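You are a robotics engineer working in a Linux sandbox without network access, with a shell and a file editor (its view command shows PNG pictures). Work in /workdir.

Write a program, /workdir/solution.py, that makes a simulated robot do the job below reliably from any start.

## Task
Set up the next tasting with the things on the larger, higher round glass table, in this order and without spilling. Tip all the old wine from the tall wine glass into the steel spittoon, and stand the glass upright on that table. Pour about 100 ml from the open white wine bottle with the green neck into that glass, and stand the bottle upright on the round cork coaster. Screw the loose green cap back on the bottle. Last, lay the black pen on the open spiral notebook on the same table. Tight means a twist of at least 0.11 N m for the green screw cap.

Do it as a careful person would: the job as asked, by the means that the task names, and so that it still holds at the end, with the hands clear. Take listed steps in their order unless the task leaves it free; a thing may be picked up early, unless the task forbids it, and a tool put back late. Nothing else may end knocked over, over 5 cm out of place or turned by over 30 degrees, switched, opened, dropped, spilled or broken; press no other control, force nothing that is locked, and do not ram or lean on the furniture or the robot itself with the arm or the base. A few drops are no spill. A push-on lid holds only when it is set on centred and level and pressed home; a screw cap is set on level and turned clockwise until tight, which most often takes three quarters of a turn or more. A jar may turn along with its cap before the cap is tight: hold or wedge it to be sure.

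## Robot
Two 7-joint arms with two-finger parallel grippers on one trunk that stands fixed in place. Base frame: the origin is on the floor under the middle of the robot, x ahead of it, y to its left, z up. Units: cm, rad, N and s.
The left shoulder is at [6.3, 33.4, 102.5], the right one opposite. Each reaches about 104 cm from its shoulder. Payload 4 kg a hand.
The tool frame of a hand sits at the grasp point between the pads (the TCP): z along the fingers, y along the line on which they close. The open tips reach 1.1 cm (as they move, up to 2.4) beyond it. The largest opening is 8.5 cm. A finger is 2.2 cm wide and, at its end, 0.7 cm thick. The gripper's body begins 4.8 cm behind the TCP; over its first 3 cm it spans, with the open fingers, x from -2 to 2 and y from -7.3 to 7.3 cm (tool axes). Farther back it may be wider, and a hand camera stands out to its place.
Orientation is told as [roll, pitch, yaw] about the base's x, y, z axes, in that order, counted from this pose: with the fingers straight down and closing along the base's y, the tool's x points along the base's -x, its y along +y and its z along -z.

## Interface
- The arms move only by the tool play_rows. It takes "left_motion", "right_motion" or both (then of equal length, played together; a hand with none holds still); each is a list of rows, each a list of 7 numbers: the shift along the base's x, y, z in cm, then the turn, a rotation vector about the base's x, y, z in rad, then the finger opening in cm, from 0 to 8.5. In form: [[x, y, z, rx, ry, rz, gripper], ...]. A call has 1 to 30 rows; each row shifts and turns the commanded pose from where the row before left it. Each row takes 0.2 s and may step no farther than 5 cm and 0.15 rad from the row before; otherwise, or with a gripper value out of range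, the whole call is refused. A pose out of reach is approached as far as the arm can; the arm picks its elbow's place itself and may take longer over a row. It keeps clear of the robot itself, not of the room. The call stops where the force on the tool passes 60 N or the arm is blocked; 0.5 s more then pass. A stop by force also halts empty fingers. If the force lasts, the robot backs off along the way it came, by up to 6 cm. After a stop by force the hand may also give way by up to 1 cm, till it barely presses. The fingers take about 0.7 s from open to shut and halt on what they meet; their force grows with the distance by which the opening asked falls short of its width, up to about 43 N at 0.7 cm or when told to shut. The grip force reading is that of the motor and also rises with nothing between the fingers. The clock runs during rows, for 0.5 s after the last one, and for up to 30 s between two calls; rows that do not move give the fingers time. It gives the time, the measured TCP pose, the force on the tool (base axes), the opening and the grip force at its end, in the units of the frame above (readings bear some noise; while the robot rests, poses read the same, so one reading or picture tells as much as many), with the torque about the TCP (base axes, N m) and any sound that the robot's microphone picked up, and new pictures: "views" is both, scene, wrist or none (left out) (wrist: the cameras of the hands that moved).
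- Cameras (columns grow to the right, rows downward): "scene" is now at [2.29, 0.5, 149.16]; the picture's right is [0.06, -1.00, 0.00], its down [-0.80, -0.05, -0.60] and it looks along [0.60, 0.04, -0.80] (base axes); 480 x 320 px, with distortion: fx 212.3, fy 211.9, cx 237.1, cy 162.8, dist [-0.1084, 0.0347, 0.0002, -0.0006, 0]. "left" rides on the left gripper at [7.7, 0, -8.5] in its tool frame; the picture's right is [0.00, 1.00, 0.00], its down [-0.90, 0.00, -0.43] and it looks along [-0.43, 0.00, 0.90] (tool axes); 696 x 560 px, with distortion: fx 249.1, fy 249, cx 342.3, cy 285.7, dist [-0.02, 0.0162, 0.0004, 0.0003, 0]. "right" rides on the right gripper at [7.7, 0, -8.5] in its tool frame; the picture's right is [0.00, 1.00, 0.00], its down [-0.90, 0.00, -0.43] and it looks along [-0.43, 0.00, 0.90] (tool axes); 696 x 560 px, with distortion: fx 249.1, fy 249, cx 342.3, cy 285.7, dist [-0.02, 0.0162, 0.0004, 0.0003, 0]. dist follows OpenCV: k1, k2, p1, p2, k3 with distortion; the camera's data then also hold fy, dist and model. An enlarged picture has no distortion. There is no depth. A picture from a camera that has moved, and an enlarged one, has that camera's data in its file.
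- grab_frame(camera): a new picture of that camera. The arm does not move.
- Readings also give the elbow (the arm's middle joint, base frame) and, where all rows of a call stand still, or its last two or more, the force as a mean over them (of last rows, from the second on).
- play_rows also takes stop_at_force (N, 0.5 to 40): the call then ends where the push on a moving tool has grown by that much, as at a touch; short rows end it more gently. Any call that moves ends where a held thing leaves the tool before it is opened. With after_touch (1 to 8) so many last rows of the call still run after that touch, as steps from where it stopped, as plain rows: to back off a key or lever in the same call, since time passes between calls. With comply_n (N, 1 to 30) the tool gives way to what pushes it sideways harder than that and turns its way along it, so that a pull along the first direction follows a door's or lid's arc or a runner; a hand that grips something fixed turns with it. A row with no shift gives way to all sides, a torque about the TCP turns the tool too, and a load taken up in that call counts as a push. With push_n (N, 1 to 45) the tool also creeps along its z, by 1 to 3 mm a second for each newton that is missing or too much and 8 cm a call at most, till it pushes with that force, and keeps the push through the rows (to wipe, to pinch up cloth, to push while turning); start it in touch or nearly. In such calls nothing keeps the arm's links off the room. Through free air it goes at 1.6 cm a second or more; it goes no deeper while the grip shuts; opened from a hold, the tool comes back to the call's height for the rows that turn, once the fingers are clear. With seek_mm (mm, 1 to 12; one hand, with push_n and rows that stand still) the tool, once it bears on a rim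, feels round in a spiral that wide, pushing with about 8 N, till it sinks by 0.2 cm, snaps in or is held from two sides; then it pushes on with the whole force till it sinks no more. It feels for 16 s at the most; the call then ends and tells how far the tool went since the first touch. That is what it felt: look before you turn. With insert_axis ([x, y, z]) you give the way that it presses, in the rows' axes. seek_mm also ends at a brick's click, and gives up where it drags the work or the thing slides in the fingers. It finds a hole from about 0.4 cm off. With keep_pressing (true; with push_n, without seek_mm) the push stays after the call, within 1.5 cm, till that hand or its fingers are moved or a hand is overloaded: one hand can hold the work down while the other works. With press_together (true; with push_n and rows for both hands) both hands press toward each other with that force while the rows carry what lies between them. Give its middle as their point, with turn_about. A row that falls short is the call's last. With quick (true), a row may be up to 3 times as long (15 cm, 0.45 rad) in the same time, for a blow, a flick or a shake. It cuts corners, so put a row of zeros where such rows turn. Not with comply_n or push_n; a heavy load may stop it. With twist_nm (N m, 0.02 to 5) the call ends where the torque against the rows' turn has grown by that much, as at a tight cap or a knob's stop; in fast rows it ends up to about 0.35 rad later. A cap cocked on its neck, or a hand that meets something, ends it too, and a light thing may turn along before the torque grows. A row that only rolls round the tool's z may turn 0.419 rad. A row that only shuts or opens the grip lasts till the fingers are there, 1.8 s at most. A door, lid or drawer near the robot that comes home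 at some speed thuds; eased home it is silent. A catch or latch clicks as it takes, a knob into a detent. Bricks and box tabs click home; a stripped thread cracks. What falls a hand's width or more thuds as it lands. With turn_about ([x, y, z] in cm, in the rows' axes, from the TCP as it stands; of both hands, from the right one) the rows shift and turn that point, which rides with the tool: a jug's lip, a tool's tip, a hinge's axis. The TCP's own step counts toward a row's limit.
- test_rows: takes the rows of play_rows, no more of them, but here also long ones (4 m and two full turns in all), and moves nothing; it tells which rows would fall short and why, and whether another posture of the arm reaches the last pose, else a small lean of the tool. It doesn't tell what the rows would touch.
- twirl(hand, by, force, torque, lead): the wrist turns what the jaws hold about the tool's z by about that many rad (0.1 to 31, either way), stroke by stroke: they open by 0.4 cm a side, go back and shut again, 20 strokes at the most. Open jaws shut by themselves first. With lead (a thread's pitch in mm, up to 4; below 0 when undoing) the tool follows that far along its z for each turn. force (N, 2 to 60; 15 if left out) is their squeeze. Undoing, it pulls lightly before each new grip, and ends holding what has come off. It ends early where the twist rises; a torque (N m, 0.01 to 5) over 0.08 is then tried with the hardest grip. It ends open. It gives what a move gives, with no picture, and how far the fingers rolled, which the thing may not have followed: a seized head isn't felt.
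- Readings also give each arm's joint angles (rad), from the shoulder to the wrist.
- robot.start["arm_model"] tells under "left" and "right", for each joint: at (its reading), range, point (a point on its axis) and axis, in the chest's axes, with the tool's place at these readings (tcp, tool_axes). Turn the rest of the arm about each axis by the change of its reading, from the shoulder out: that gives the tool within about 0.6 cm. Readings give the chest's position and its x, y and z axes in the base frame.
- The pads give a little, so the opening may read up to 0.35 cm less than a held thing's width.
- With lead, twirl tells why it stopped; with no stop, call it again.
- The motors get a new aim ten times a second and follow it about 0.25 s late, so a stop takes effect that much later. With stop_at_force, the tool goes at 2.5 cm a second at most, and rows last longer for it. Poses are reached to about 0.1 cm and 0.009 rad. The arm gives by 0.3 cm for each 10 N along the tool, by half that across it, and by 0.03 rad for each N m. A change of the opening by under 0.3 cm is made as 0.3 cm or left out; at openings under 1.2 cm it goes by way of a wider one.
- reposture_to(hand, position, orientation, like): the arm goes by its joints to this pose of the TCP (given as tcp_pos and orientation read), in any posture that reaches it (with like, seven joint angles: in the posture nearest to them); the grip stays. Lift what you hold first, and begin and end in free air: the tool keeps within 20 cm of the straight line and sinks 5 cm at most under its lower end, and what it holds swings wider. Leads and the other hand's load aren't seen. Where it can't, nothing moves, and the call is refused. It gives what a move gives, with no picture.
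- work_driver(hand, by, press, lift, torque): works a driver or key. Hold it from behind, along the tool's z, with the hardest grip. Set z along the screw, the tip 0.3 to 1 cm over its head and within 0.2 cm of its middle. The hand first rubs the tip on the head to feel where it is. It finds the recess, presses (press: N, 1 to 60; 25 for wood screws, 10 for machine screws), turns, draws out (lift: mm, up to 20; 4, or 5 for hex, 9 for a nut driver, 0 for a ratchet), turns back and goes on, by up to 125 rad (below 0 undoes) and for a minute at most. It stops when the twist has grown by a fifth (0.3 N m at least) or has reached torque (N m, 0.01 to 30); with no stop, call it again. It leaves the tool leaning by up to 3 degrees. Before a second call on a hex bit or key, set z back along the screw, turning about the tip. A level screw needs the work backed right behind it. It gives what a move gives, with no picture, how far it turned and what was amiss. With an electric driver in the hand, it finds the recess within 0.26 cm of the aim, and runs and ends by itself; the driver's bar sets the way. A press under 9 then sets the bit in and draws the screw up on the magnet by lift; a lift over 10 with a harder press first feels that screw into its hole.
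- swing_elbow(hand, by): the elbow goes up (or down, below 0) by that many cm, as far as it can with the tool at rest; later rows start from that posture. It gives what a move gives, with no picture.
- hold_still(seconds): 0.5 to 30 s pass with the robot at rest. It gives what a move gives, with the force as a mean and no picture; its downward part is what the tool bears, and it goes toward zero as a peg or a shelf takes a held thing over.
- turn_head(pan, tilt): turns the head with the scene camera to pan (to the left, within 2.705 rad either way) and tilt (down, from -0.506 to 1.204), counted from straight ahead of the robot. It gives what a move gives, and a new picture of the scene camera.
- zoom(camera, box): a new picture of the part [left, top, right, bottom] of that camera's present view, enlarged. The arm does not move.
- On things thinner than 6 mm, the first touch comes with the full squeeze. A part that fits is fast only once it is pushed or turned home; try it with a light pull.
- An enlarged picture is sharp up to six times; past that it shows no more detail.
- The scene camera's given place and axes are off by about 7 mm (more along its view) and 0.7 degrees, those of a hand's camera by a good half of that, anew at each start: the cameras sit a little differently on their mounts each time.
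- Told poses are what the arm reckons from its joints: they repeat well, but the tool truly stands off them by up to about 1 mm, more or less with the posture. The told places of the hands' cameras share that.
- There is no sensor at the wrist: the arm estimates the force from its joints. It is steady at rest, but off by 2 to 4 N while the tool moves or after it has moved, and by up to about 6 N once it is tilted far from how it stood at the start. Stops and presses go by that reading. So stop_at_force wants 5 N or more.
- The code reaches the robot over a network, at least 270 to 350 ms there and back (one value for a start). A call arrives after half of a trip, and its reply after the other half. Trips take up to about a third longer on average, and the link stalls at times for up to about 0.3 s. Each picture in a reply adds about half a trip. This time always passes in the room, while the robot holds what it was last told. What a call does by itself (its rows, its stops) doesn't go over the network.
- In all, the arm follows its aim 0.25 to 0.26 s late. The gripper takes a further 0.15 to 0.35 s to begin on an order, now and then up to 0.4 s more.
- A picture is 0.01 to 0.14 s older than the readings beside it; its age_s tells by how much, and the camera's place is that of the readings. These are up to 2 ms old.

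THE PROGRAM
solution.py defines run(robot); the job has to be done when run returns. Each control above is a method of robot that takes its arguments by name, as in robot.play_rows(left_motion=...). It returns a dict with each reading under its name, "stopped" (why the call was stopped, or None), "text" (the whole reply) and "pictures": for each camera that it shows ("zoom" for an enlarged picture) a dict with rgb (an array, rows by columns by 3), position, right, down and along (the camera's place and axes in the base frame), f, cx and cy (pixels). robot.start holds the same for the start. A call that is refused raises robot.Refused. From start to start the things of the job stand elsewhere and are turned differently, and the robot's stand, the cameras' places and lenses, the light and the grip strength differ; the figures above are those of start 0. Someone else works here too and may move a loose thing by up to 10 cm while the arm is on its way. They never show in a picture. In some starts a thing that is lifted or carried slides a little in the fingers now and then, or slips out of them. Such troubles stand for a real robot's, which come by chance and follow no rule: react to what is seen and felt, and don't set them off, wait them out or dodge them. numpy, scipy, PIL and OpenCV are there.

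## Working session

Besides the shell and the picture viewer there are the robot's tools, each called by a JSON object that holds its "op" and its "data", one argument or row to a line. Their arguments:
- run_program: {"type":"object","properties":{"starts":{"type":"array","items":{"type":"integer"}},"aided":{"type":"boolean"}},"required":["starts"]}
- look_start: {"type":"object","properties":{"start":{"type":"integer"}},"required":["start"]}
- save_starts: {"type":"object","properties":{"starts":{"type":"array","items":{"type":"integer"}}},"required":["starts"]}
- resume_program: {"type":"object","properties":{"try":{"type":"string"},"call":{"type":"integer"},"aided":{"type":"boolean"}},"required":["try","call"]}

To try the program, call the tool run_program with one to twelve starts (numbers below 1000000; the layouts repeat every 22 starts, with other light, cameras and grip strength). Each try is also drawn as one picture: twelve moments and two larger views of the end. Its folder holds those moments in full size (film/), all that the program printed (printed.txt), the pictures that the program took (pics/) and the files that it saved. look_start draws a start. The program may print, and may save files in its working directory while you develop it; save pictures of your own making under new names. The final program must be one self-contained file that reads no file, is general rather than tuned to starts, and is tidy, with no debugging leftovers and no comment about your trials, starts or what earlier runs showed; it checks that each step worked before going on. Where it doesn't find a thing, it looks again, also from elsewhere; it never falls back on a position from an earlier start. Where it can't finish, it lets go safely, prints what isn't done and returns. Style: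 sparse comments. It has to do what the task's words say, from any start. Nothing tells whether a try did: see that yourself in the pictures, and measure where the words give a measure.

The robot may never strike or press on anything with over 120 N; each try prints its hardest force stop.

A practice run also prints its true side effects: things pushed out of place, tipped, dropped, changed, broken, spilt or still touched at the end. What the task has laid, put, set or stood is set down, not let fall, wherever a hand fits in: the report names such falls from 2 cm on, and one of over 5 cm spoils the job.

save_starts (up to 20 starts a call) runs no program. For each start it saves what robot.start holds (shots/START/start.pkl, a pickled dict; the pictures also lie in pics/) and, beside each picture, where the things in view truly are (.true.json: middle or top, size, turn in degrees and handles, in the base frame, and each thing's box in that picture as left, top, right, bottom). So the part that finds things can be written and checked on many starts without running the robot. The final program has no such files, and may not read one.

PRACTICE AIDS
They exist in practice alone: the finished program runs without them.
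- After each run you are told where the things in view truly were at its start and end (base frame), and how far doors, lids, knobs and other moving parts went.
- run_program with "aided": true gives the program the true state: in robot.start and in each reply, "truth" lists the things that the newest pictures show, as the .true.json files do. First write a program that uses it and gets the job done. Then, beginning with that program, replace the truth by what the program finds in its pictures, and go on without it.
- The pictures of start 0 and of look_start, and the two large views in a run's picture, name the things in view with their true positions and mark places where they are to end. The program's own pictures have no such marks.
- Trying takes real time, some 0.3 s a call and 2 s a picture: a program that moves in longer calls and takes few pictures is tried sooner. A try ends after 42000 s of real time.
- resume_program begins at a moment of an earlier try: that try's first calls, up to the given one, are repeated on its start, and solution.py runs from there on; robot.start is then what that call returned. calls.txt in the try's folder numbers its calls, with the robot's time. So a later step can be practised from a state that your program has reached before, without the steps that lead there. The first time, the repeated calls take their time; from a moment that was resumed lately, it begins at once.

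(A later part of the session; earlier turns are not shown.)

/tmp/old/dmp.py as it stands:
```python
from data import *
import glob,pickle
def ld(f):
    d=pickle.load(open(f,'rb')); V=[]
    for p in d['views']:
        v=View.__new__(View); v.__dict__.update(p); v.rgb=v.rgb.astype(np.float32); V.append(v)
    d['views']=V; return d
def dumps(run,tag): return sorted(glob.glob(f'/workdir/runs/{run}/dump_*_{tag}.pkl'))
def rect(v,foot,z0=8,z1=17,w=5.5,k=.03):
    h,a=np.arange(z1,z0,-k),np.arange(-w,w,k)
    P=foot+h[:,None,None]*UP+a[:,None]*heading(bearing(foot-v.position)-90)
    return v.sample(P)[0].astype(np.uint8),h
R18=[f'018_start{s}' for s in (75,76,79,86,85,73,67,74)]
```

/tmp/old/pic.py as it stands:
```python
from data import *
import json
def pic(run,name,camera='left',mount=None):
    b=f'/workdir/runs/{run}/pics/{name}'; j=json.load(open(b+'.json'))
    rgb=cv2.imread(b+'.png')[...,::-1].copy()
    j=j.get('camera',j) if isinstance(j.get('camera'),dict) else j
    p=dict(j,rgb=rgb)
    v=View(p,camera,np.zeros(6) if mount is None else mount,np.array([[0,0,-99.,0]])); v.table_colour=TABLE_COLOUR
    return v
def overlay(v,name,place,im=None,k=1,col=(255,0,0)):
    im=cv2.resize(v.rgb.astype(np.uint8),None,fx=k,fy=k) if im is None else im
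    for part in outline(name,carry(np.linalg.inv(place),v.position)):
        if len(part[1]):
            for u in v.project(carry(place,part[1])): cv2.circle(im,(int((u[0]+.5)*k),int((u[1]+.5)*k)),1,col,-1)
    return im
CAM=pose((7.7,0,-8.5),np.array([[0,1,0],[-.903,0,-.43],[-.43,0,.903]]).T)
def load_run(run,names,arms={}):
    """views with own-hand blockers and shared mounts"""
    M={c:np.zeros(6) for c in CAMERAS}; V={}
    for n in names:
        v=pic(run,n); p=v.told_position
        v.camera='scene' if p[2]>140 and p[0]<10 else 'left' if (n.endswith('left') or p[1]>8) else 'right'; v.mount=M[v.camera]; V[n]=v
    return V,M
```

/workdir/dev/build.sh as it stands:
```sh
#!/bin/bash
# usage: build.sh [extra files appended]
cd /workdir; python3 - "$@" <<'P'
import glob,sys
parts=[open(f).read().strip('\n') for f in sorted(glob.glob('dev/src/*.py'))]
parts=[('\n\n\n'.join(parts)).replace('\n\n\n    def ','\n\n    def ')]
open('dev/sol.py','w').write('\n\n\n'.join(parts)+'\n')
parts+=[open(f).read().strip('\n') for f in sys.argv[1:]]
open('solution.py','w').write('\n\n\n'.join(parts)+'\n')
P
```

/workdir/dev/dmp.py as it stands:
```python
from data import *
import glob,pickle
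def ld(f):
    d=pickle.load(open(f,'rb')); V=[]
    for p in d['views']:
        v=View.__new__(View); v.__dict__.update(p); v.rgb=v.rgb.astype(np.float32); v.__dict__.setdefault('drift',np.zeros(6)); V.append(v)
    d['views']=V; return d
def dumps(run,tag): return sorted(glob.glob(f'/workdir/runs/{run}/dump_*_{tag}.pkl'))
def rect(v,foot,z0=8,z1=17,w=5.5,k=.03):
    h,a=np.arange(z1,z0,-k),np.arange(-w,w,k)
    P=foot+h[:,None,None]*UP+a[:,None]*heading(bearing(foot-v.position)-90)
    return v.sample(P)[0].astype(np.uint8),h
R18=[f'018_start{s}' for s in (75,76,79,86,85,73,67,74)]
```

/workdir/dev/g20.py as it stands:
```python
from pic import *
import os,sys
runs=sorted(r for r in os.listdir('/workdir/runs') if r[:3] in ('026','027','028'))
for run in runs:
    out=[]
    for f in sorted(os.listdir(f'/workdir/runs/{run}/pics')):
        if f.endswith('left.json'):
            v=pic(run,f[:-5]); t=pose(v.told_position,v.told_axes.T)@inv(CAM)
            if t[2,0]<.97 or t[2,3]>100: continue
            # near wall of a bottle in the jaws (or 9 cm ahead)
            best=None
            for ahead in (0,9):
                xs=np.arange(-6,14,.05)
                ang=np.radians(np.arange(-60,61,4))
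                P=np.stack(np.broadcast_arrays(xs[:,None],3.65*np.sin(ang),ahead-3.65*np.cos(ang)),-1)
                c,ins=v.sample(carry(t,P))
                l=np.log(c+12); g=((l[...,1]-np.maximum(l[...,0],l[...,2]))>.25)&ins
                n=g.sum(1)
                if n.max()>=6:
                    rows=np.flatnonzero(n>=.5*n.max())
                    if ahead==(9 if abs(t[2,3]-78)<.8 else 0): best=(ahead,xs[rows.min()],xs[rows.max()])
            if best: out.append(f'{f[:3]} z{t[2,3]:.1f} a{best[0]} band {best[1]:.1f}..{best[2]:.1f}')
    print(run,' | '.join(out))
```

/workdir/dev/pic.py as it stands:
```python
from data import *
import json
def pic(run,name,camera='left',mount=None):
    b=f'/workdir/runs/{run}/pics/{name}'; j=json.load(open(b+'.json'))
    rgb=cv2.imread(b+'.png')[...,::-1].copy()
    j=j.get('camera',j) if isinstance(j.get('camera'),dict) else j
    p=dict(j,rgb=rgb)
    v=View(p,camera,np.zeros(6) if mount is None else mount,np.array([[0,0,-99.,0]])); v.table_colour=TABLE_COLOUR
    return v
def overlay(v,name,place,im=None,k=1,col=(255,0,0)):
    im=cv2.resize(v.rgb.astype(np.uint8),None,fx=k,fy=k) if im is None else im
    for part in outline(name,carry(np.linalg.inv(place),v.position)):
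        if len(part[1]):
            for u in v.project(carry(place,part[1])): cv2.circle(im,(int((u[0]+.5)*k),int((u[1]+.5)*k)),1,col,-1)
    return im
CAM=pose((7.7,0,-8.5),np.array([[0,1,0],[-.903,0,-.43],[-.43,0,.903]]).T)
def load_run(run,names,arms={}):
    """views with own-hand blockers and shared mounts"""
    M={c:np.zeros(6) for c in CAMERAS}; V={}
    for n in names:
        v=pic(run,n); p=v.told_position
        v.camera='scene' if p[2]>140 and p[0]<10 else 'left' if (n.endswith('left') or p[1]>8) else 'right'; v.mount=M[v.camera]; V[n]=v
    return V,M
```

```bash
cd /workdir; dev/build.sh; diff dev/solution_028.py solution.py; awk 'length>120' solution.py | wc -l; python3 -m pyflakes solution.py 2>&1 | head; cp solution.py dev/solution_029.py
```

```text
1530c1530
<         self.tippings, self.poured, self.turned, self.pen_laid = 0, 0., 0., False
---
>         self.tippings, self.regrips, self.poured, self.turned, self.pen_laid = 0, 0, 0., 0., False
1654,1655d1653
<         if self.left.held and inv(self.left.grip)[2, 3] > BOTTLE_GRASP + 4.5:
<             self.put_down(self.left)
1658a1657,1662
>         self.scene.in_hand(self.left, CAMERAS, 1)
> 
>     def bottle_askew(self):
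>         """Held away from its centre of mass, the bottle pivots in the jaws once it is tipped."""
>         grip = self.left.grip
>         return inv(grip)[2, 3] - BOTTLE_GRASP > 1.2 + self.regrips / 2 or abs(grip[2, 2]) > .2
1683a1688,1691
>         if self.bottle_askew():
>             self.put_down(arm)
>             self.regrips += 1
>             raise Trouble('the bottle had slid in the fingers and was put down for a new grip')
1699a1708,1709
>             if self.bottle_askew():
>                 raise Trouble('the bottle has slid in the fingers')
1740a1751,1752
>                 if self.poured > MEASURE - 30:
>                     tilt -= min(1.4, flow / 10)
1743c1755
<         raise GiveUp('the bottle is empty')
---
>         raise Trouble('no more wine comes out of the bottle')
0
python3.13: No module named pyflakes
```

{"op": "run_program", "data": {
  "starts": [142,139]
}}

```text
start 142: the program ran to its end; ended at 405 s after 261 calls; force stops 0; side effects: none; picture: runs/030_start142/film.png
truly, at the start (base frame, cm): wine glass middle [38.2, -14.1, 77.4], turned 90.0 degrees; steel spittoon middle [48.9, -10.7, 76.4], turned -90.0 degrees; high glass table top [50.0, 0.0, 66.0], turned -90.0 degrees; white wine bottle middle [33.0, 11.5, 81.7], turned -131.0 degrees; coaster middle [30.8, -2.3, 66.3], turned -164.0 degrees; black ballpoint pen middle [68.4, -14.7, 66.6], turned -5.0 degrees; open spiral notebook middle [68.4, 10.6, 66.6], turned 56.0 degrees
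truly, at the end (base frame, cm): wine glass middle [35.3, -12.9, 77.4], turned 89.0 degrees; steel spittoon middle [48.9, -10.7, 76.4], turned -90.0 degrees; high glass table top [50.0, 0.0, 66.0], turned -90.0 degrees; white wine bottle middle [30.5, -2.5, 82.3], turned 142.0 degrees; coaster middle [30.7, -2.3, 66.3], turned -166.0 degrees; black ballpoint pen middle [66.1, 8.6, 67.5], turned 64.0 degrees; open spiral notebook middle [68.4, 10.6, 66.6], turned 56.0 degrees; green screw cap middle [30.5, -2.5, 97.4], turned -85.0 degrees
truly, parts that move: open spiral notebook cover turns from 180 (shut) to 0 (open) degrees: -0 at the start, -0 to -0 on the way, -0 at the end; black leather lounge chair turns from 0 (shut) to 360 (open) degrees: -0 at the start, -0 to -0 on the way, -0 at the end
Setback: the bottle had slid in the fingers and was put down for a new grip.
The tasting is set up, with about 101 ml in the glass.

start 139: the program ran to its end; ended at 433 s after 276 calls; force stops 0; side effects: none; picture: runs/030_start139/film.png
truly, at the start (base frame, cm): wine glass middle [43.0, -7.9, 77.4], turned 141.0 degrees; steel spittoon middle [60.7, -1.9, 77.2], turned -89.0 degrees; high glass table top [60.0, 5.0, 66.0], turned -90.0 degrees; white wine bottle middle [45.9, 17.3, 81.7], turned -122.0 degrees; coaster middle [41.0, 5.0, 66.3], turned -90.0 degrees; black ballpoint pen middle [58.6, -9.2, 66.6], turned -10.0 degrees; open spiral notebook middle [75.7, 9.5, 66.6], turned 116.0 degrees
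truly, at the end (base frame, cm): wine glass middle [46.8, -8.7, 77.4], turned 150.0 degrees; steel spittoon middle [61.2, -2.0, 76.4], turned -94.0 degrees; high glass table top [60.0, 5.0, 66.0], turned -90.0 degrees; white wine bottle middle [41.2, 4.3, 82.3], turned -162.0 degrees; coaster middle [41.1, 5.0, 66.3], turned -92.0 degrees; black ballpoint pen middle [77.9, 7.7, 67.4], turned -53.0 degrees; open spiral notebook middle [75.7, 9.5, 66.6], turned 116.0 degrees; green screw cap middle [41.2, 4.3, 97.4], turned -66.0 degrees
truly, parts that move: open spiral notebook cover turns from 180 (shut) to 0 (open) degrees: 0 at the start, 0 to 0 on the way, 0 at the end; black leather lounge chair turns from 0 (shut) to 360 (open) degrees: -0 at the start, -0 to -0 on the way, -0 at the end
The tasting is set up, with about 98 ml in the glass.
```

```bash
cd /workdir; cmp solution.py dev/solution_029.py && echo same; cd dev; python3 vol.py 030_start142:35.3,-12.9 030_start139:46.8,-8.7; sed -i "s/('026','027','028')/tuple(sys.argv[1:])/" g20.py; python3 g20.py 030
```

```text
same
030_start142 fit 0.84 line 0 faint 100 later [97, 95]  with about 101 ml in the glass.
030_start139 fit 0.92 line 97 faint 95 later [97, 0] , with about 98 ml in the glass.
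030_start139 086 z77.9 a9 band 4.2..5.7 | 095 z81.4 a0 band 3.7..5.5 | 098 z81.4 a0 band 3.7..5.5 | 106 z82.3 a0 band 3.7..5.5 | 164 z82.4 a0 band 4.0..5.5 | 167 z82.4 a0 band 4.0..5.5 | 172 z81.9 a0 band 3.9..5.5
030_start142 087 z77.9 a9 band 4.6..6.2 | 096 z81.4 a0 band -0.2..1.8 | 102 z84.2 a0 band -0.2..1.8 | 115 z78.0 a9 band 4.6..6.1 | 125 z81.5 a0 band 3.9..5.8 | 127 z81.5 a0 band 3.9..5.8 | 135 z82.6 a0 band 3.9..5.9 | 197 z82.6 a0 band 3.9..5.9 | 201 z82.6 a0 band 3.9..5.9 | 206 z82.1 a0 band 3.9..5.9
```

View /workdir/runs/030_start142/film.png

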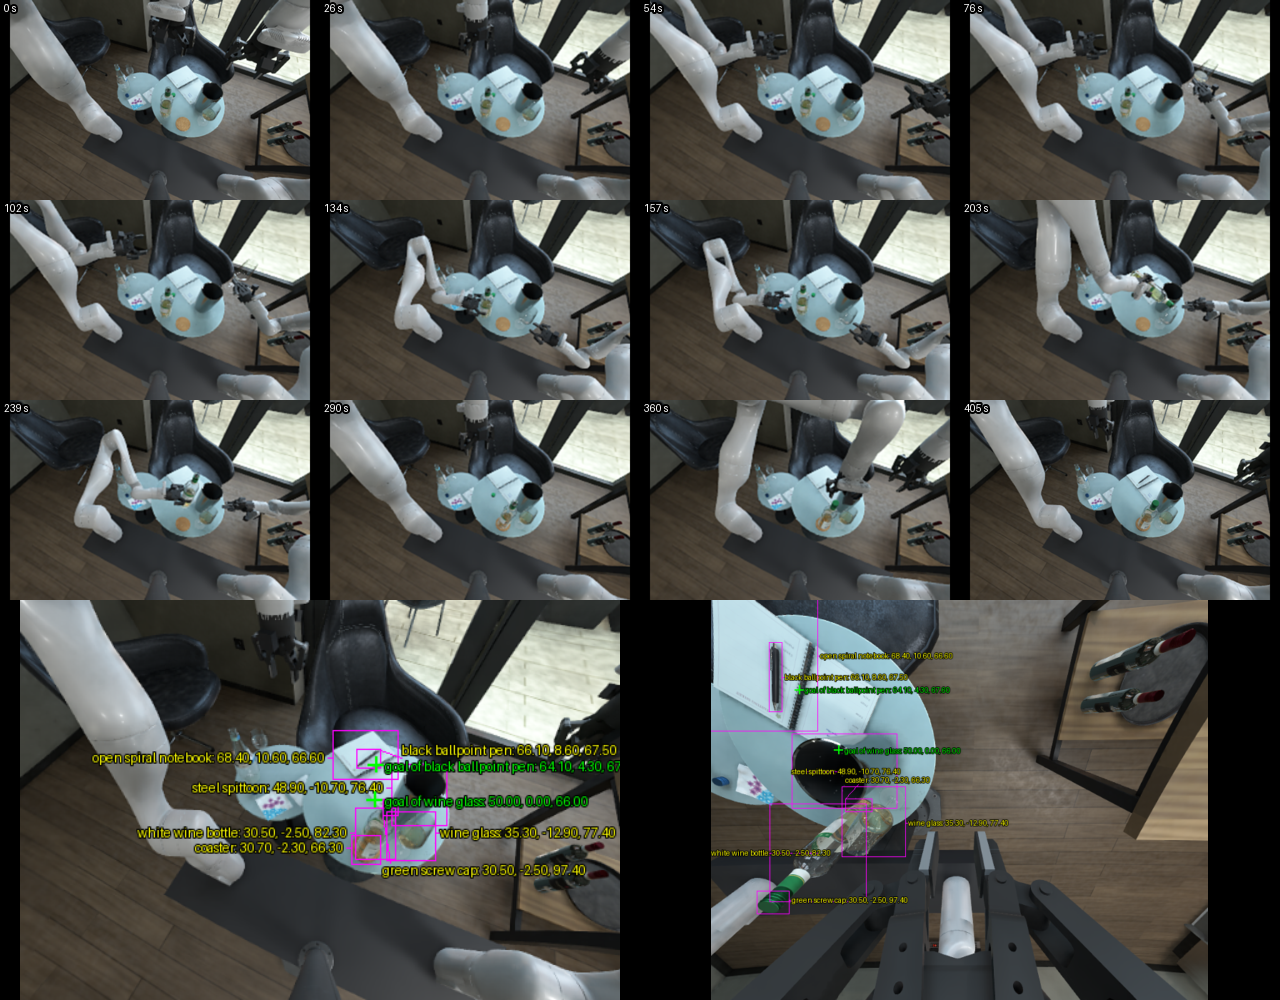

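{"op": "run_program", "data": {
  "starts": [148,149,151,152,153,164]
}}

```text
start 148: the program ran to its end; ended at 350 s after 219 calls; force stops 0; side effects: none; picture: runs/031_start148/film.png
truly, at the start (base frame, cm): wine glass middle [42.9, -18.5, 77.4], turned -94.0 degrees; steel spittoon middle [55.0, -9.0, 76.4], turned -90.0 degrees; high glass table top [55.0, 0.0, 66.0], turned -90.0 degrees; white wine bottle middle [39.1, 15.2, 81.7], turned -158.0 degrees; coaster middle [41.5, 1.0, 66.3], turned -37.0 degrees; black ballpoint pen middle [59.6, -17.8, 66.6], turned 145.0 degrees; open spiral notebook middle [73.5, 6.2, 66.6], turned -116.0 degrees
truly, at the end (base frame, cm): wine glass middle [36.0, -10.3, 77.4], turned -81.0 degrees; steel spittoon middle [55.0, -9.0, 76.4], turned -90.0 degrees; high glass table top [55.0, 0.0, 66.0], turned -90.0 degrees; white wine bottle middle [41.5, 0.3, 82.3], turned 148.0 degrees; coaster middle [41.5, 0.9, 66.3], turned -39.0 degrees; black ballpoint pen middle [74.3, 6.6, 67.4], turned -146.0 degrees; open spiral notebook middle [73.5, 6.2, 66.6], turned -116.0 degrees; green screw cap middle [41.5, 0.3, 97.4], turned -82.0 degrees
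truly, parts that move: open spiral notebook cover turns from 180 (shut) to 0 (open) degrees: -0 at the start, -0 to -0 on the way, -0 at the end; black leather lounge chair turns from 0 (shut) to 360 (open) degrees: -0 at the start, -0 to -0 on the way, -0 at the end
The tasting is set up, with about 93 ml in the glass.

start 149: the program ran to its end; ended at 367 s after 221 calls; force stops 0; side effects: none; picture: runs/031_start149/film.png
truly, at the start (base frame, cm): wine glass middle [47.4, -13.7, 77.4], turned 5.0 degrees; steel spittoon middle [58.0, -10.1, 76.4], turned -90.0 degrees; high glass table top [60.0, 0.0, 66.0], turned -90.0 degrees; white wine bottle middle [43.4, 15.4, 81.7], turned -102.0 degrees; coaster middle [45.7, 4.1, 66.3], turned 2.0 degrees; black ballpoint pen middle [68.1, -15.1, 66.6], turned -168.0 degrees; open spiral notebook middle [75.2, 2.4, 66.6], turned -88.0 degrees
truly, at the end (base frame, cm): wine glass middle [41.0, -10.2, 77.4], turned 18.0 degrees; steel spittoon middle [58.0, -10.1, 76.4], turned -90.0 degrees; high glass table top [60.0, 0.0, 66.0], turned -90.0 degrees; white wine bottle middle [45.8, 4.1, 82.3], turned -123.0 degrees; coaster middle [45.8, 4.1, 66.3], turned 0.0 degrees; black ballpoint pen middle [74.5, 0.8, 67.4], turned 64.0 degrees; open spiral notebook middle [75.2, 2.4, 66.6], turned -88.0 degrees; green screw cap middle [45.8, 4.1, 97.4], turned -60.0 degrees
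truly, parts that move: open spiral notebook cover turns from 180 (shut) to 0 (open) degrees: -0 at the start, -0 to -0 on the way, -0 at the end; black leather lounge chair turns from 0 (shut) to 360 (open) degrees: -0 at the start, -0 to -0 on the way, -0 at the end
The tasting is set up, with about 91 ml in the glass.

start 151: the program ran to its end; ended at 383 s after 252 calls; force stops 0; side effects: none; picture: runs/031_start151/film.png
truly, at the start (base frame, cm): wine glass middle [47.0, -22.1, 77.4], turned -90.0 degrees; steel spittoon middle [55.3, -15.2, 76.7], turned -91.0 degrees; high glass table top [55.0, -5.0, 66.0], turned -90.0 degrees; white wine bottle middle [37.8, 9.7, 81.7], turned -105.0 degrees; coaster middle [53.2, -7.1, 66.4], turned 82.0 degrees; black ballpoint pen middle [67.1, -16.2, 66.6], turned -136.0 degrees; open spiral notebook middle [69.8, 9.7, 66.6], turned 115.0 degrees
truly, at the end (base frame, cm): wine glass middle [36.3, -8.4, 77.4], turned -71.0 degrees; steel spittoon middle [58.4, -17.5, 76.4], turned -92.0 degrees; high glass table top [55.0, -5.0, 66.0], turned -90.0 degrees; white wine bottle middle [52.3, -7.9, 82.3], turned -160.0 degrees; coaster middle [53.3, -7.2, 66.3], turned 80.0 degrees; black ballpoint pen middle [68.4, 10.8, 67.5], turned 144.0 degrees; open spiral notebook middle [69.8, 9.7, 66.6], turned 115.0 degrees; green screw cap middle [52.3, -7.9, 97.4], turned -88.0 degrees; mineral water bottle middle [49.1, 47.2, 71.6], turned -92.0 degrees
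truly, parts that move: open spiral notebook cover turns from 180 (shut) to 0 (open) degrees: 0 at the start, 0 to 0 on the way, 0 at the end; black leather lounge chair turns from 0 (shut) to 360 (open) degrees: -0 at the start, -0 to -0 on the way, -0 at the end
The tasting is set up, with about 100 ml in the glass.

start 152: the program ran to its end; ended at 371 s after 220 calls; force stops 0; side effects: none; picture: runs/031_start152/film.png
truly, at the start (base frame, cm): wine glass middle [67.4, -14.4, 77.4], turned -93.0 degrees; steel spittoon middle [55.0, -9.0, 76.4], turned -90.0 degrees; high glass table top [55.0, 0.0, 66.0], turned -90.0 degrees; white wine bottle middle [42.9, 18.5, 81.7], turned 91.0 degrees; coaster middle [36.5, -3.3, 66.3], turned -9.0 degrees; black ballpoint pen middle [47.6, 0.0, 66.6], turned 155.0 degrees; open spiral notebook middle [72.8, 10.0, 66.6], turned -99.0 degrees
truly, at the end (base frame, cm): wine glass middle [38.4, -13.9, 77.4], turned -112.0 degrees; steel spittoon middle [55.0, -9.0, 76.4], turned -90.0 degrees; high glass table top [55.0, 0.0, 66.0], turned -90.0 degrees; white wine bottle middle [36.4, -3.7, 82.3], turned 24.0 degrees; coaster middle [36.5, -3.4, 66.3], turned -11.0 degrees; black ballpoint pen middle [73.7, 10.4, 67.5], turned -108.0 degrees; open spiral notebook middle [72.8, 10.0, 66.6], turned -99.0 degrees; green screw cap middle [36.4, -3.7, 97.4], turned -99.0 degrees
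truly, parts that move: open spiral notebook cover turns from 180 (shut) to 0 (open) degrees: -0 at the start, -0 to -0 on the way, -0 at the end; black leather lounge chair turns from 0 (shut) to 360 (open) degrees: -0 at the start, -0 to -0 on the way, -0 at the end
The tasting is set up, with about 92 ml in the glass.

start 153: the program ran to its end; ended at 370 s after 228 calls; force stops 0; side effects: none; picture: runs/031_start153/film.png
truly, at the start (base frame, cm): wine glass middle [49.7, -6.3, 77.4], turned -85.0 degrees; steel spittoon middle [65.0, 1.0, 76.4], turned -90.0 degrees; high glass table top [65.0, 10.0, 66.0], turned -90.0 degrees; white wine bottle middle [52.9, 22.5, 81.7], turned -75.0 degrees; coaster middle [48.8, 8.8, 66.3], turned -14.0 degrees; black ballpoint pen middle [59.9, -5.9, 66.6], turned 24.0 degrees; open spiral notebook middle [82.5, 20.1, 66.6], turned -78.0 degrees
truly, at the end (base frame, cm): wine glass middle [50.3, -5.7, 77.4], turned -88.0 degrees; steel spittoon middle [65.0, 1.0, 76.4], turned -90.0 degrees; high glass table top [65.0, 10.0, 66.0], turned -90.0 degrees; white wine bottle middle [48.8, 8.9, 82.3], turned -116.0 degrees; coaster middle [48.9, 8.8, 66.3], turned -15.0 degrees; black ballpoint pen middle [80.8, 20.7, 67.5], turned -48.0 degrees; open spiral notebook middle [82.5, 20.1, 66.6], turned -78.0 degrees; green screw cap middle [48.8, 8.9, 97.4], turned -69.0 degrees
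truly, parts that move: open spiral notebook cover turns from 180 (shut) to 0 (open) degrees: -0 at the start, -0 to -0 on the way, -0 at the end; black leather lounge chair turns from 0 (shut) to 360 (open) degrees: -0 at the start, -0 to -0 on the way, -0 at the end
The tasting is set up, with about 97 ml in the glass.

start 164: the program ran to its end; ended at 414 s after 225 calls; force stops 0; side effects: none; picture: runs/031_start164/film.png
truly, at the start (base frame, cm): wine glass middle [38.2, -14.1, 77.4], turned 90.0 degrees; steel spittoon middle [48.9, -10.7, 76.4], turned -90.0 degrees; high glass table top [50.0, 0.0, 66.0], turned -90.0 degrees; white wine bottle middle [33.0, 11.5, 81.7], turned -131.0 degrees; coaster middle [30.8, -2.3, 66.3], turned -164.0 degrees; black ballpoint pen middle [68.4, -14.7, 66.6], turned -5.0 degrees; open spiral notebook middle [68.4, 10.6, 66.6], turned 56.0 degrees
truly, at the end (base frame, cm): wine glass middle [56.1, -20.8, 77.4], turned 86.0 degrees; steel spittoon middle [48.9, -10.7, 76.4], turned -90.0 degrees; high glass table top [50.0, 0.0, 66.0], turned -90.0 degrees; white wine bottle middle [31.0, -2.6, 82.3], turned 143.0 degrees; coaster middle [30.9, -2.4, 66.3], turned -166.0 degrees; black ballpoint pen middle [66.2, 8.6, 67.5], turned 64.0 degrees; open spiral notebook middle [68.4, 10.6, 66.6], turned 56.0 degrees; green screw cap middle [31.0, -2.6, 97.4], turned -97.0 degrees
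truly, parts that move: open spiral notebook cover turns from 180 (shut) to 0 (open) degrees: -0 at the start, -0 to -0 on the way, -0 at the end; black leather lounge chair turns from 0 (shut) to 360 (open) degrees: -0 at the start, -0 to -0 on the way, -0 at the end
The tasting is set up, with about 96 ml in the glass.
```

```bash
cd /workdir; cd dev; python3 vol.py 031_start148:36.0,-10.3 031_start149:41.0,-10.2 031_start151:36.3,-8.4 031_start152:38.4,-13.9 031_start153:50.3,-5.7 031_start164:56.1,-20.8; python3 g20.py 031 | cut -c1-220
```

```text
031_start148 fit 0.86 line 92 faint 88 later [91, 91] , with about 93 ml in the glass.
031_start149 fit 0.87 line 94 faint 93 later [93, 93] , with about 91 ml in the glass.
031_start151 fit 0.97 line 100 faint 101 later [0, 0]  with about 100 ml in the glass.
031_start152 fit 0.79 line 91 faint 88 later [90, 89] , with about 92 ml in the glass.
031_start153 fit 0.82 line 102 faint 100 later [101, 101] , with about 97 ml in the glass.
031_start164 fit 0.73 line 0 faint 96 later [0, 0] , with about 96 ml in the glass.
031_start148 086 z78.0 a9 band 4.6..6.0 | 095 z81.4 a0 band 4.5..6.0 | 097 z81.4 a0 band 4.5..6.0 | 106 z82.5 a0 band 4.5..6.0 | 154 z82.4 a0 band 4.5..6.0 | 157 z82.3 a0 band 4.5..6.0 | 162 z81.9 a0 band 4.5..6.0
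031_start149 087 z77.9 a9 band 3.6..5.1 | 096 z81.3 a0 band 4.0..5.3 | 107 z82.3 a0 band 4.0..5.3 | 157 z82.4 a0 band 4.0..5.3 | 160 z82.4 a0 band 4.0..5.3 | 166 z82.0 a0 band 4.0..5.3
031_start151 114 z77.9 a9 band 4.4..5.9 | 124 z81.4 a0 band 4.4..5.8 | 126 z81.4 a0 band 4.4..5.8 | 134 z82.4 a0 band 4.4..5.9 | 188 z82.3 a0 band 4.4..5.8 | 191 z82.3 a0 band 4.4..5.8 | 196 z81.8 a0 band 4.4..5.8
031_start152 
031_start153 086 z78.0 a9 band 4.3..5.8 | 095 z81.4 a0 band 3.9..5.6 | 098 z81.4 a0 band 3.9..5.6 | 107 z82.4 a0 band 3.9..5.6 | 162 z82.3 a0 band 3.9..5.6 | 165 z82.3 a0 band 3.9..5.6 | 170 z82.2 a0 band 3.9..5.6
031_start164 087 z78.0 a9 band 4.4..6.0 | 096 z81.4 a0 band 3.6..5.7 | 098 z81.4 a0 band 3.6..5.7 | 107 z82.2 a0 band 3.6..5.7 | 161 z82.4 a0 band 3.7..5.7 | 165 z82.4 a0 band 3.6..5.7 | 171 z81.6 a0 band 3.6..5.7
```

View /workdir/dev/v/a.png

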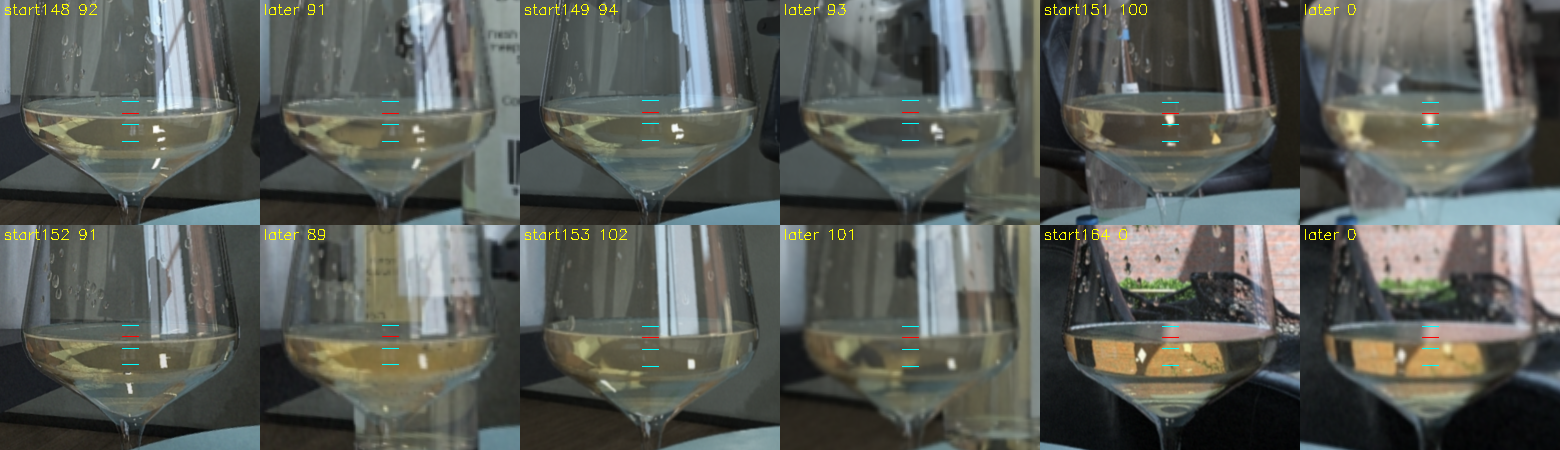

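```bash
cd /workdir; python3 - <<'E'
import cv2,numpy as np
ims=[]
for s in (148,149,151,152,153,164):
    i=cv2.imread(f'runs/031_start{s}/film.png')[600:]; i=cv2.resize(i,None,fx=.75,fy=.75,interpolation=cv2.INTER_AREA); cv2.putText(i,str(s),(20,25),0,.8,(0,0,255),2); ims.append(i)
cv2.imwrite('dev/v/a.png',np.vstack([np.hstack(ims[i:i+2]) for i in (0,2,4)]))
E
```

```text
(no output)
```

View /workdir/dev/v/a.png

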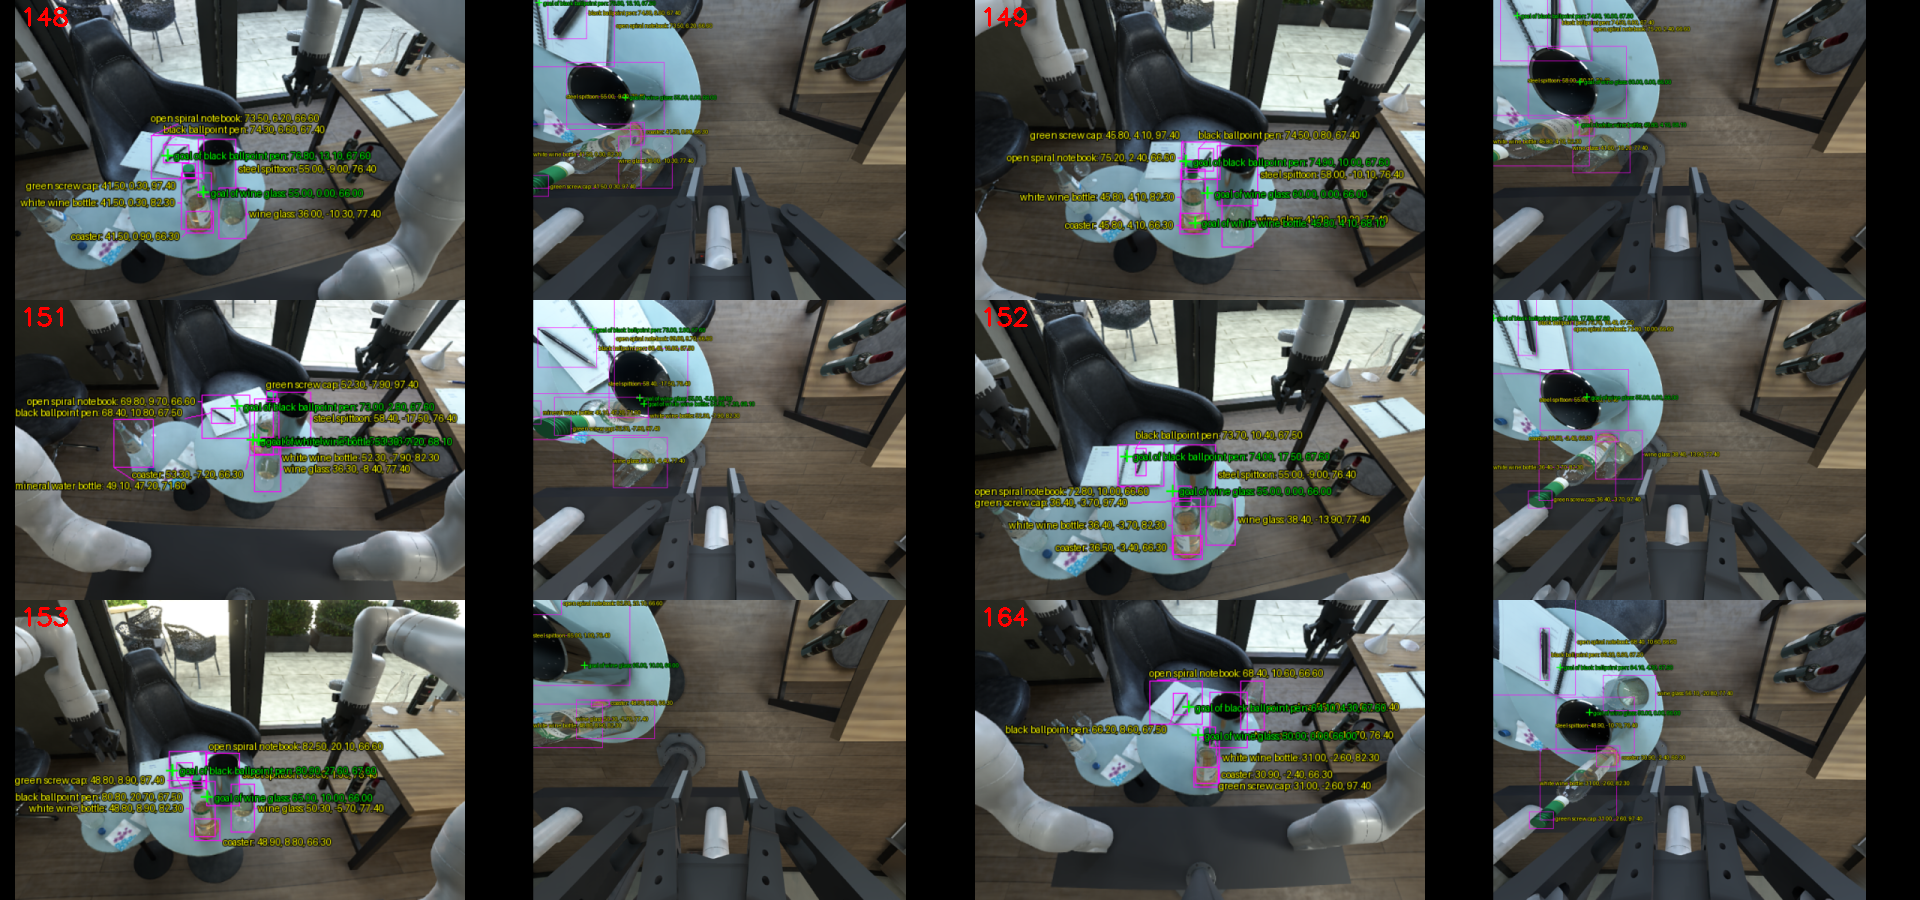

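{"op": "run_program", "data": {
  "starts": [155,157,161,165,167,168]
}}

```text
start 155: the program ran to its end; ended at 453 s after 294 calls; force stops 0; side effects: none; picture: runs/032_start155/film.png
truly, at the start (base frame, cm): wine glass middle [51.4, -17.2, 77.4], turned -83.0 degrees; steel spittoon middle [59.5, -9.0, 77.1], turned -89.0 degrees; high glass table top [60.0, 0.0, 66.0], turned -90.0 degrees; white wine bottle middle [41.0, 13.0, 81.7], turned 97.0 degrees; coaster middle [55.5, 1.8, 66.3], turned 159.0 degrees; open spiral notebook middle [79.4, 8.5, 66.7], turned -126.0 degrees
truly, at the end (base frame, cm): wine glass middle [38.9, -3.9, 77.4], turned -54.0 degrees; steel spittoon middle [59.9, -9.8, 76.4], turned -85.0 degrees; high glass table top [60.0, 0.0, 66.0], turned -90.0 degrees; white wine bottle middle [56.0, 2.1, 82.3], turned 73.0 degrees; coaster middle [55.6, 1.9, 66.3], turned 157.0 degrees; black ballpoint pen middle [80.7, 8.1, 67.4], turned -139.0 degrees; open spiral notebook middle [79.8, 8.7, 66.7], turned -127.0 degrees; green screw cap middle [56.0, 2.1, 97.4], turned -96.0 degrees
truly, parts that move: open spiral notebook cover turns from 180 (shut) to 0 (open) degrees: -3 at the start, -3 to -0.1 on the way, -3 at the end; black leather lounge chair turns from 0 (shut) to 360 (open) degrees: -0 at the start, -0 to -0 on the way, -0 at the end
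The tasting is set up, with about 94 ml in the glass.

start 157: the program ran to its end; ended at 466 s after 314 calls; force stops 0; side effects: none; picture: runs/032_start157/film.png
truly, at the start (base frame, cm): wine glass middle [48.5, -6.9, 77.4], turned 74.0 degrees; steel spittoon middle [64.8, -4.3, 77.1], turned -89.0 degrees; high glass table top [65.0, 5.0, 66.0], turned -90.0 degrees; white wine bottle middle [57.0, 12.4, 81.7], turned 5.0 degrees; coaster middle [46.0, 5.0, 66.3], turned -90.0 degrees; black ballpoint pen middle [62.4, -0.8, 66.6], turned 91.0 degrees; open spiral notebook middle [78.5, 18.0, 66.6], turned 172.0 degrees
truly, at the end (base frame, cm): wine glass middle [49.8, -10.9, 77.4], turned 62.0 degrees; steel spittoon middle [64.6, -4.2, 76.4], turned -94.0 degrees; high glass table top [65.0, 5.0, 66.0], turned -90.0 degrees; white wine bottle middle [46.2, 4.7, 82.3], turned -41.0 degrees; coaster middle [46.2, 4.9, 66.3], turned -92.0 degrees; black ballpoint pen middle [75.5, 13.8, 67.4], turned 168.0 degrees; open spiral notebook middle [75.1, 14.4, 66.6], turned -180.0 degrees; green screw cap middle [46.2, 4.7, 97.4], turned -90.0 degrees
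truly, parts that move: open spiral notebook cover turns from 180 (shut) to 0 (open) degrees: -0 at the start, -0 to -0 on the way, -0 at the end
Setback: the cap did not go onto the neck.
The tasting is set up, with about 91 ml in the glass.

start 161: the program ran to its end; ended at 422 s after 276 calls; force stops 0; side effects: none; picture: runs/032_start161/film.png
truly, at the start (base frame, cm): wine glass middle [43.0, -7.9, 77.4], turned 141.0 degrees; steel spittoon middle [64.5, -3.7, 77.0], turned -79.0 degrees; high glass table top [60.0, 5.0, 66.0], turned -90.0 degrees; white wine bottle middle [45.9, 17.3, 81.7], turned -122.0 degrees; coaster middle [41.0, 5.0, 66.3], turned -90.0 degrees; black ballpoint pen middle [58.9, -9.8, 66.6], turned -21.0 degrees; open spiral notebook middle [75.7, 9.5, 66.6], turned 116.0 degrees
truly, at the end (base frame, cm): wine glass middle [47.0, -8.7, 77.4], turned 151.0 degrees; steel spittoon middle [63.8, -3.8, 76.4], turned -80.0 degrees; high glass table top [60.0, 5.0, 66.0], turned -90.0 degrees; white wine bottle middle [41.0, 4.8, 82.3], turned -171.0 degrees; coaster middle [41.1, 5.0, 66.3], turned -92.0 degrees; black ballpoint pen middle [79.0, 8.3, 67.5], turned -54.0 degrees; open spiral notebook middle [75.7, 9.5, 66.6], turned 116.0 degrees; green screw cap middle [41.0, 4.8, 97.4], turned -71.0 degrees
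truly, parts that move: open spiral notebook cover turns from 180 (shut) to 0 (open) degrees: 0 at the start, 0 to 0 on the way, 0 at the end; black leather lounge chair turns from 0 (shut) to 360 (open) degrees: -0 at the start, -0 to -0 on the way, -0 at the end
The tasting is set up, with about 103 ml in the glass.

start 165: the program ran to its end; ended at 408 s after 241 calls; force stops 0; side effects: none; picture: runs/032_start165/film.png
truly, at the start (base frame, cm): wine glass middle [41.6, -27.0, 77.4], turned 116.0 degrees; steel spittoon middle [55.0, -19.0, 76.4], turned -90.0 degrees; high glass table top [55.0, -10.0, 66.0], turned -90.0 degrees; white wine bottle middle [39.4, 4.0, 81.7], turned 59.0 degrees; coaster middle [42.8, -10.4, 66.3], turned -61.0 degrees; black ballpoint pen middle [61.0, -30.0, 66.6], turned 167.0 degrees; open spiral notebook middle [72.2, -2.2, 66.7], turned -127.0 degrees
truly, at the end (base frame, cm): wine glass middle [35.2, -18.3, 77.4], turned 126.0 degrees; steel spittoon middle [55.0, -19.0, 76.4], turned -90.0 degrees; high glass table top [55.0, -10.0, 66.0], turned -90.0 degrees; white wine bottle middle [43.2, -10.2, 82.3], turned -48.0 degrees; coaster middle [42.9, -10.4, 66.3], turned -63.0 degrees; black ballpoint pen middle [70.0, -3.8, 67.5], turned 83.0 degrees; open spiral notebook middle [72.2, -2.2, 66.7], turned -127.0 degrees; green screw cap middle [43.2, -10.2, 97.4], turned -84.0 degrees; mineral water bottle middle [49.1, 42.2, 71.6], turned -92.0 degrees
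truly, parts that move: open spiral notebook cover turns from 180 (shut) to 0 (open) degrees: -3 at the start, -3 to -3 on the way, -3 at the end; black leather lounge chair turns from 0 (shut) to 360 (open) degrees: -0 at the start, -0 to -0 on the way, -0 at the end
Setback: the glass has slid in the fingers.
The tasting is set up, with about 107 ml in the glass.

start 167: the program ran to its end; ended at 397 s after 241 calls; force stops 0; side effects: none; picture: runs/032_start167/film.png
truly, at the start (base frame, cm): wine glass middle [37.0, -7.2, 77.4], turned -2.0 degrees; steel spittoon middle [48.2, -6.7, 76.4], turned -89.0 degrees; high glass table top [50.0, 5.0, 66.0], turned -90.0 degrees; white wine bottle middle [40.4, 21.7, 81.7], turned -20.0 degrees; coaster middle [35.7, 5.2, 66.3], turned 90.0 degrees; black ballpoint pen middle [61.7, -12.4, 66.6], turned 61.0 degrees; open spiral notebook middle [63.6, 23.1, 66.6], turned 89.0 degrees
truly, at the end (base frame, cm): wine glass middle [30.1, -3.1, 77.4], turned 17.0 degrees; steel spittoon middle [48.2, -6.7, 76.4], turned -89.0 degrees; high glass table top [50.0, 5.0, 66.0], turned -90.0 degrees; white wine bottle middle [36.0, 4.7, 82.3], turned -115.0 degrees; coaster middle [35.7, 5.1, 66.3], turned 89.0 degrees; black ballpoint pen middle [63.3, 22.5, 67.5], turned -102.0 degrees; open spiral notebook middle [63.6, 23.0, 66.6], turned 89.0 degrees; green screw cap middle [36.0, 4.7, 97.4], turned -42.0 degrees
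truly, parts that move: open spiral notebook cover turns from 180 (shut) to 0 (open) degrees: 0 at the start, 0 to 0 on the way, -0 at the end
The tasting is set up, with about 92 ml in the glass.

start 168: the program ran to its end; ended at 390 s after 242 calls; force stops 0; side effects: none; picture: runs/032_start168/film.png
truly, at the start (base frame, cm): wine glass middle [52.0, -17.3, 77.4], turned 0.0 degrees; steel spittoon middle [65.0, -9.0, 76.8], turned -90.0 degrees; high glass table top [65.0, 0.0, 66.0], turned -90.0 degrees; white wine bottle middle [54.9, 13.2, 81.7], turned -100.0 degrees; coaster middle [51.1, -4.4, 66.3], turned 165.0 degrees; black ballpoint pen middle [71.0, -16.1, 66.6], turned -51.0 degrees; open spiral notebook middle [82.4, 3.6, 66.6], turned 20.0 degrees
truly, at the end (base frame, cm): wine glass middle [50.0, -15.5, 77.4], turned 28.0 degrees; steel spittoon middle [65.0, -9.0, 76.8], turned -90.0 degrees; high glass table top [65.0, 0.0, 66.0], turned -90.0 degrees; white wine bottle middle [51.2, -4.4, 82.3], turned -146.0 degrees; coaster middle [51.2, -4.5, 66.3], turned 163.0 degrees; black ballpoint pen middle [82.4, 3.7, 67.5], turned -150.0 degrees; open spiral notebook middle [82.4, 3.6, 66.6], turned 20.0 degrees; green screw cap middle [51.2, -4.4, 97.4], turned 170.0 degrees
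truly, parts that move: open spiral notebook cover turns from 180 (shut) to 0 (open) degrees: -0 at the start, -0 to -0 on the way, -0 at the end; black leather lounge chair turns from 0 (shut) to 360 (open) degrees: -0 at the start, -0 to -0 on the way, -0 at the end
The tasting is set up, with about 103 ml in the glass.
```

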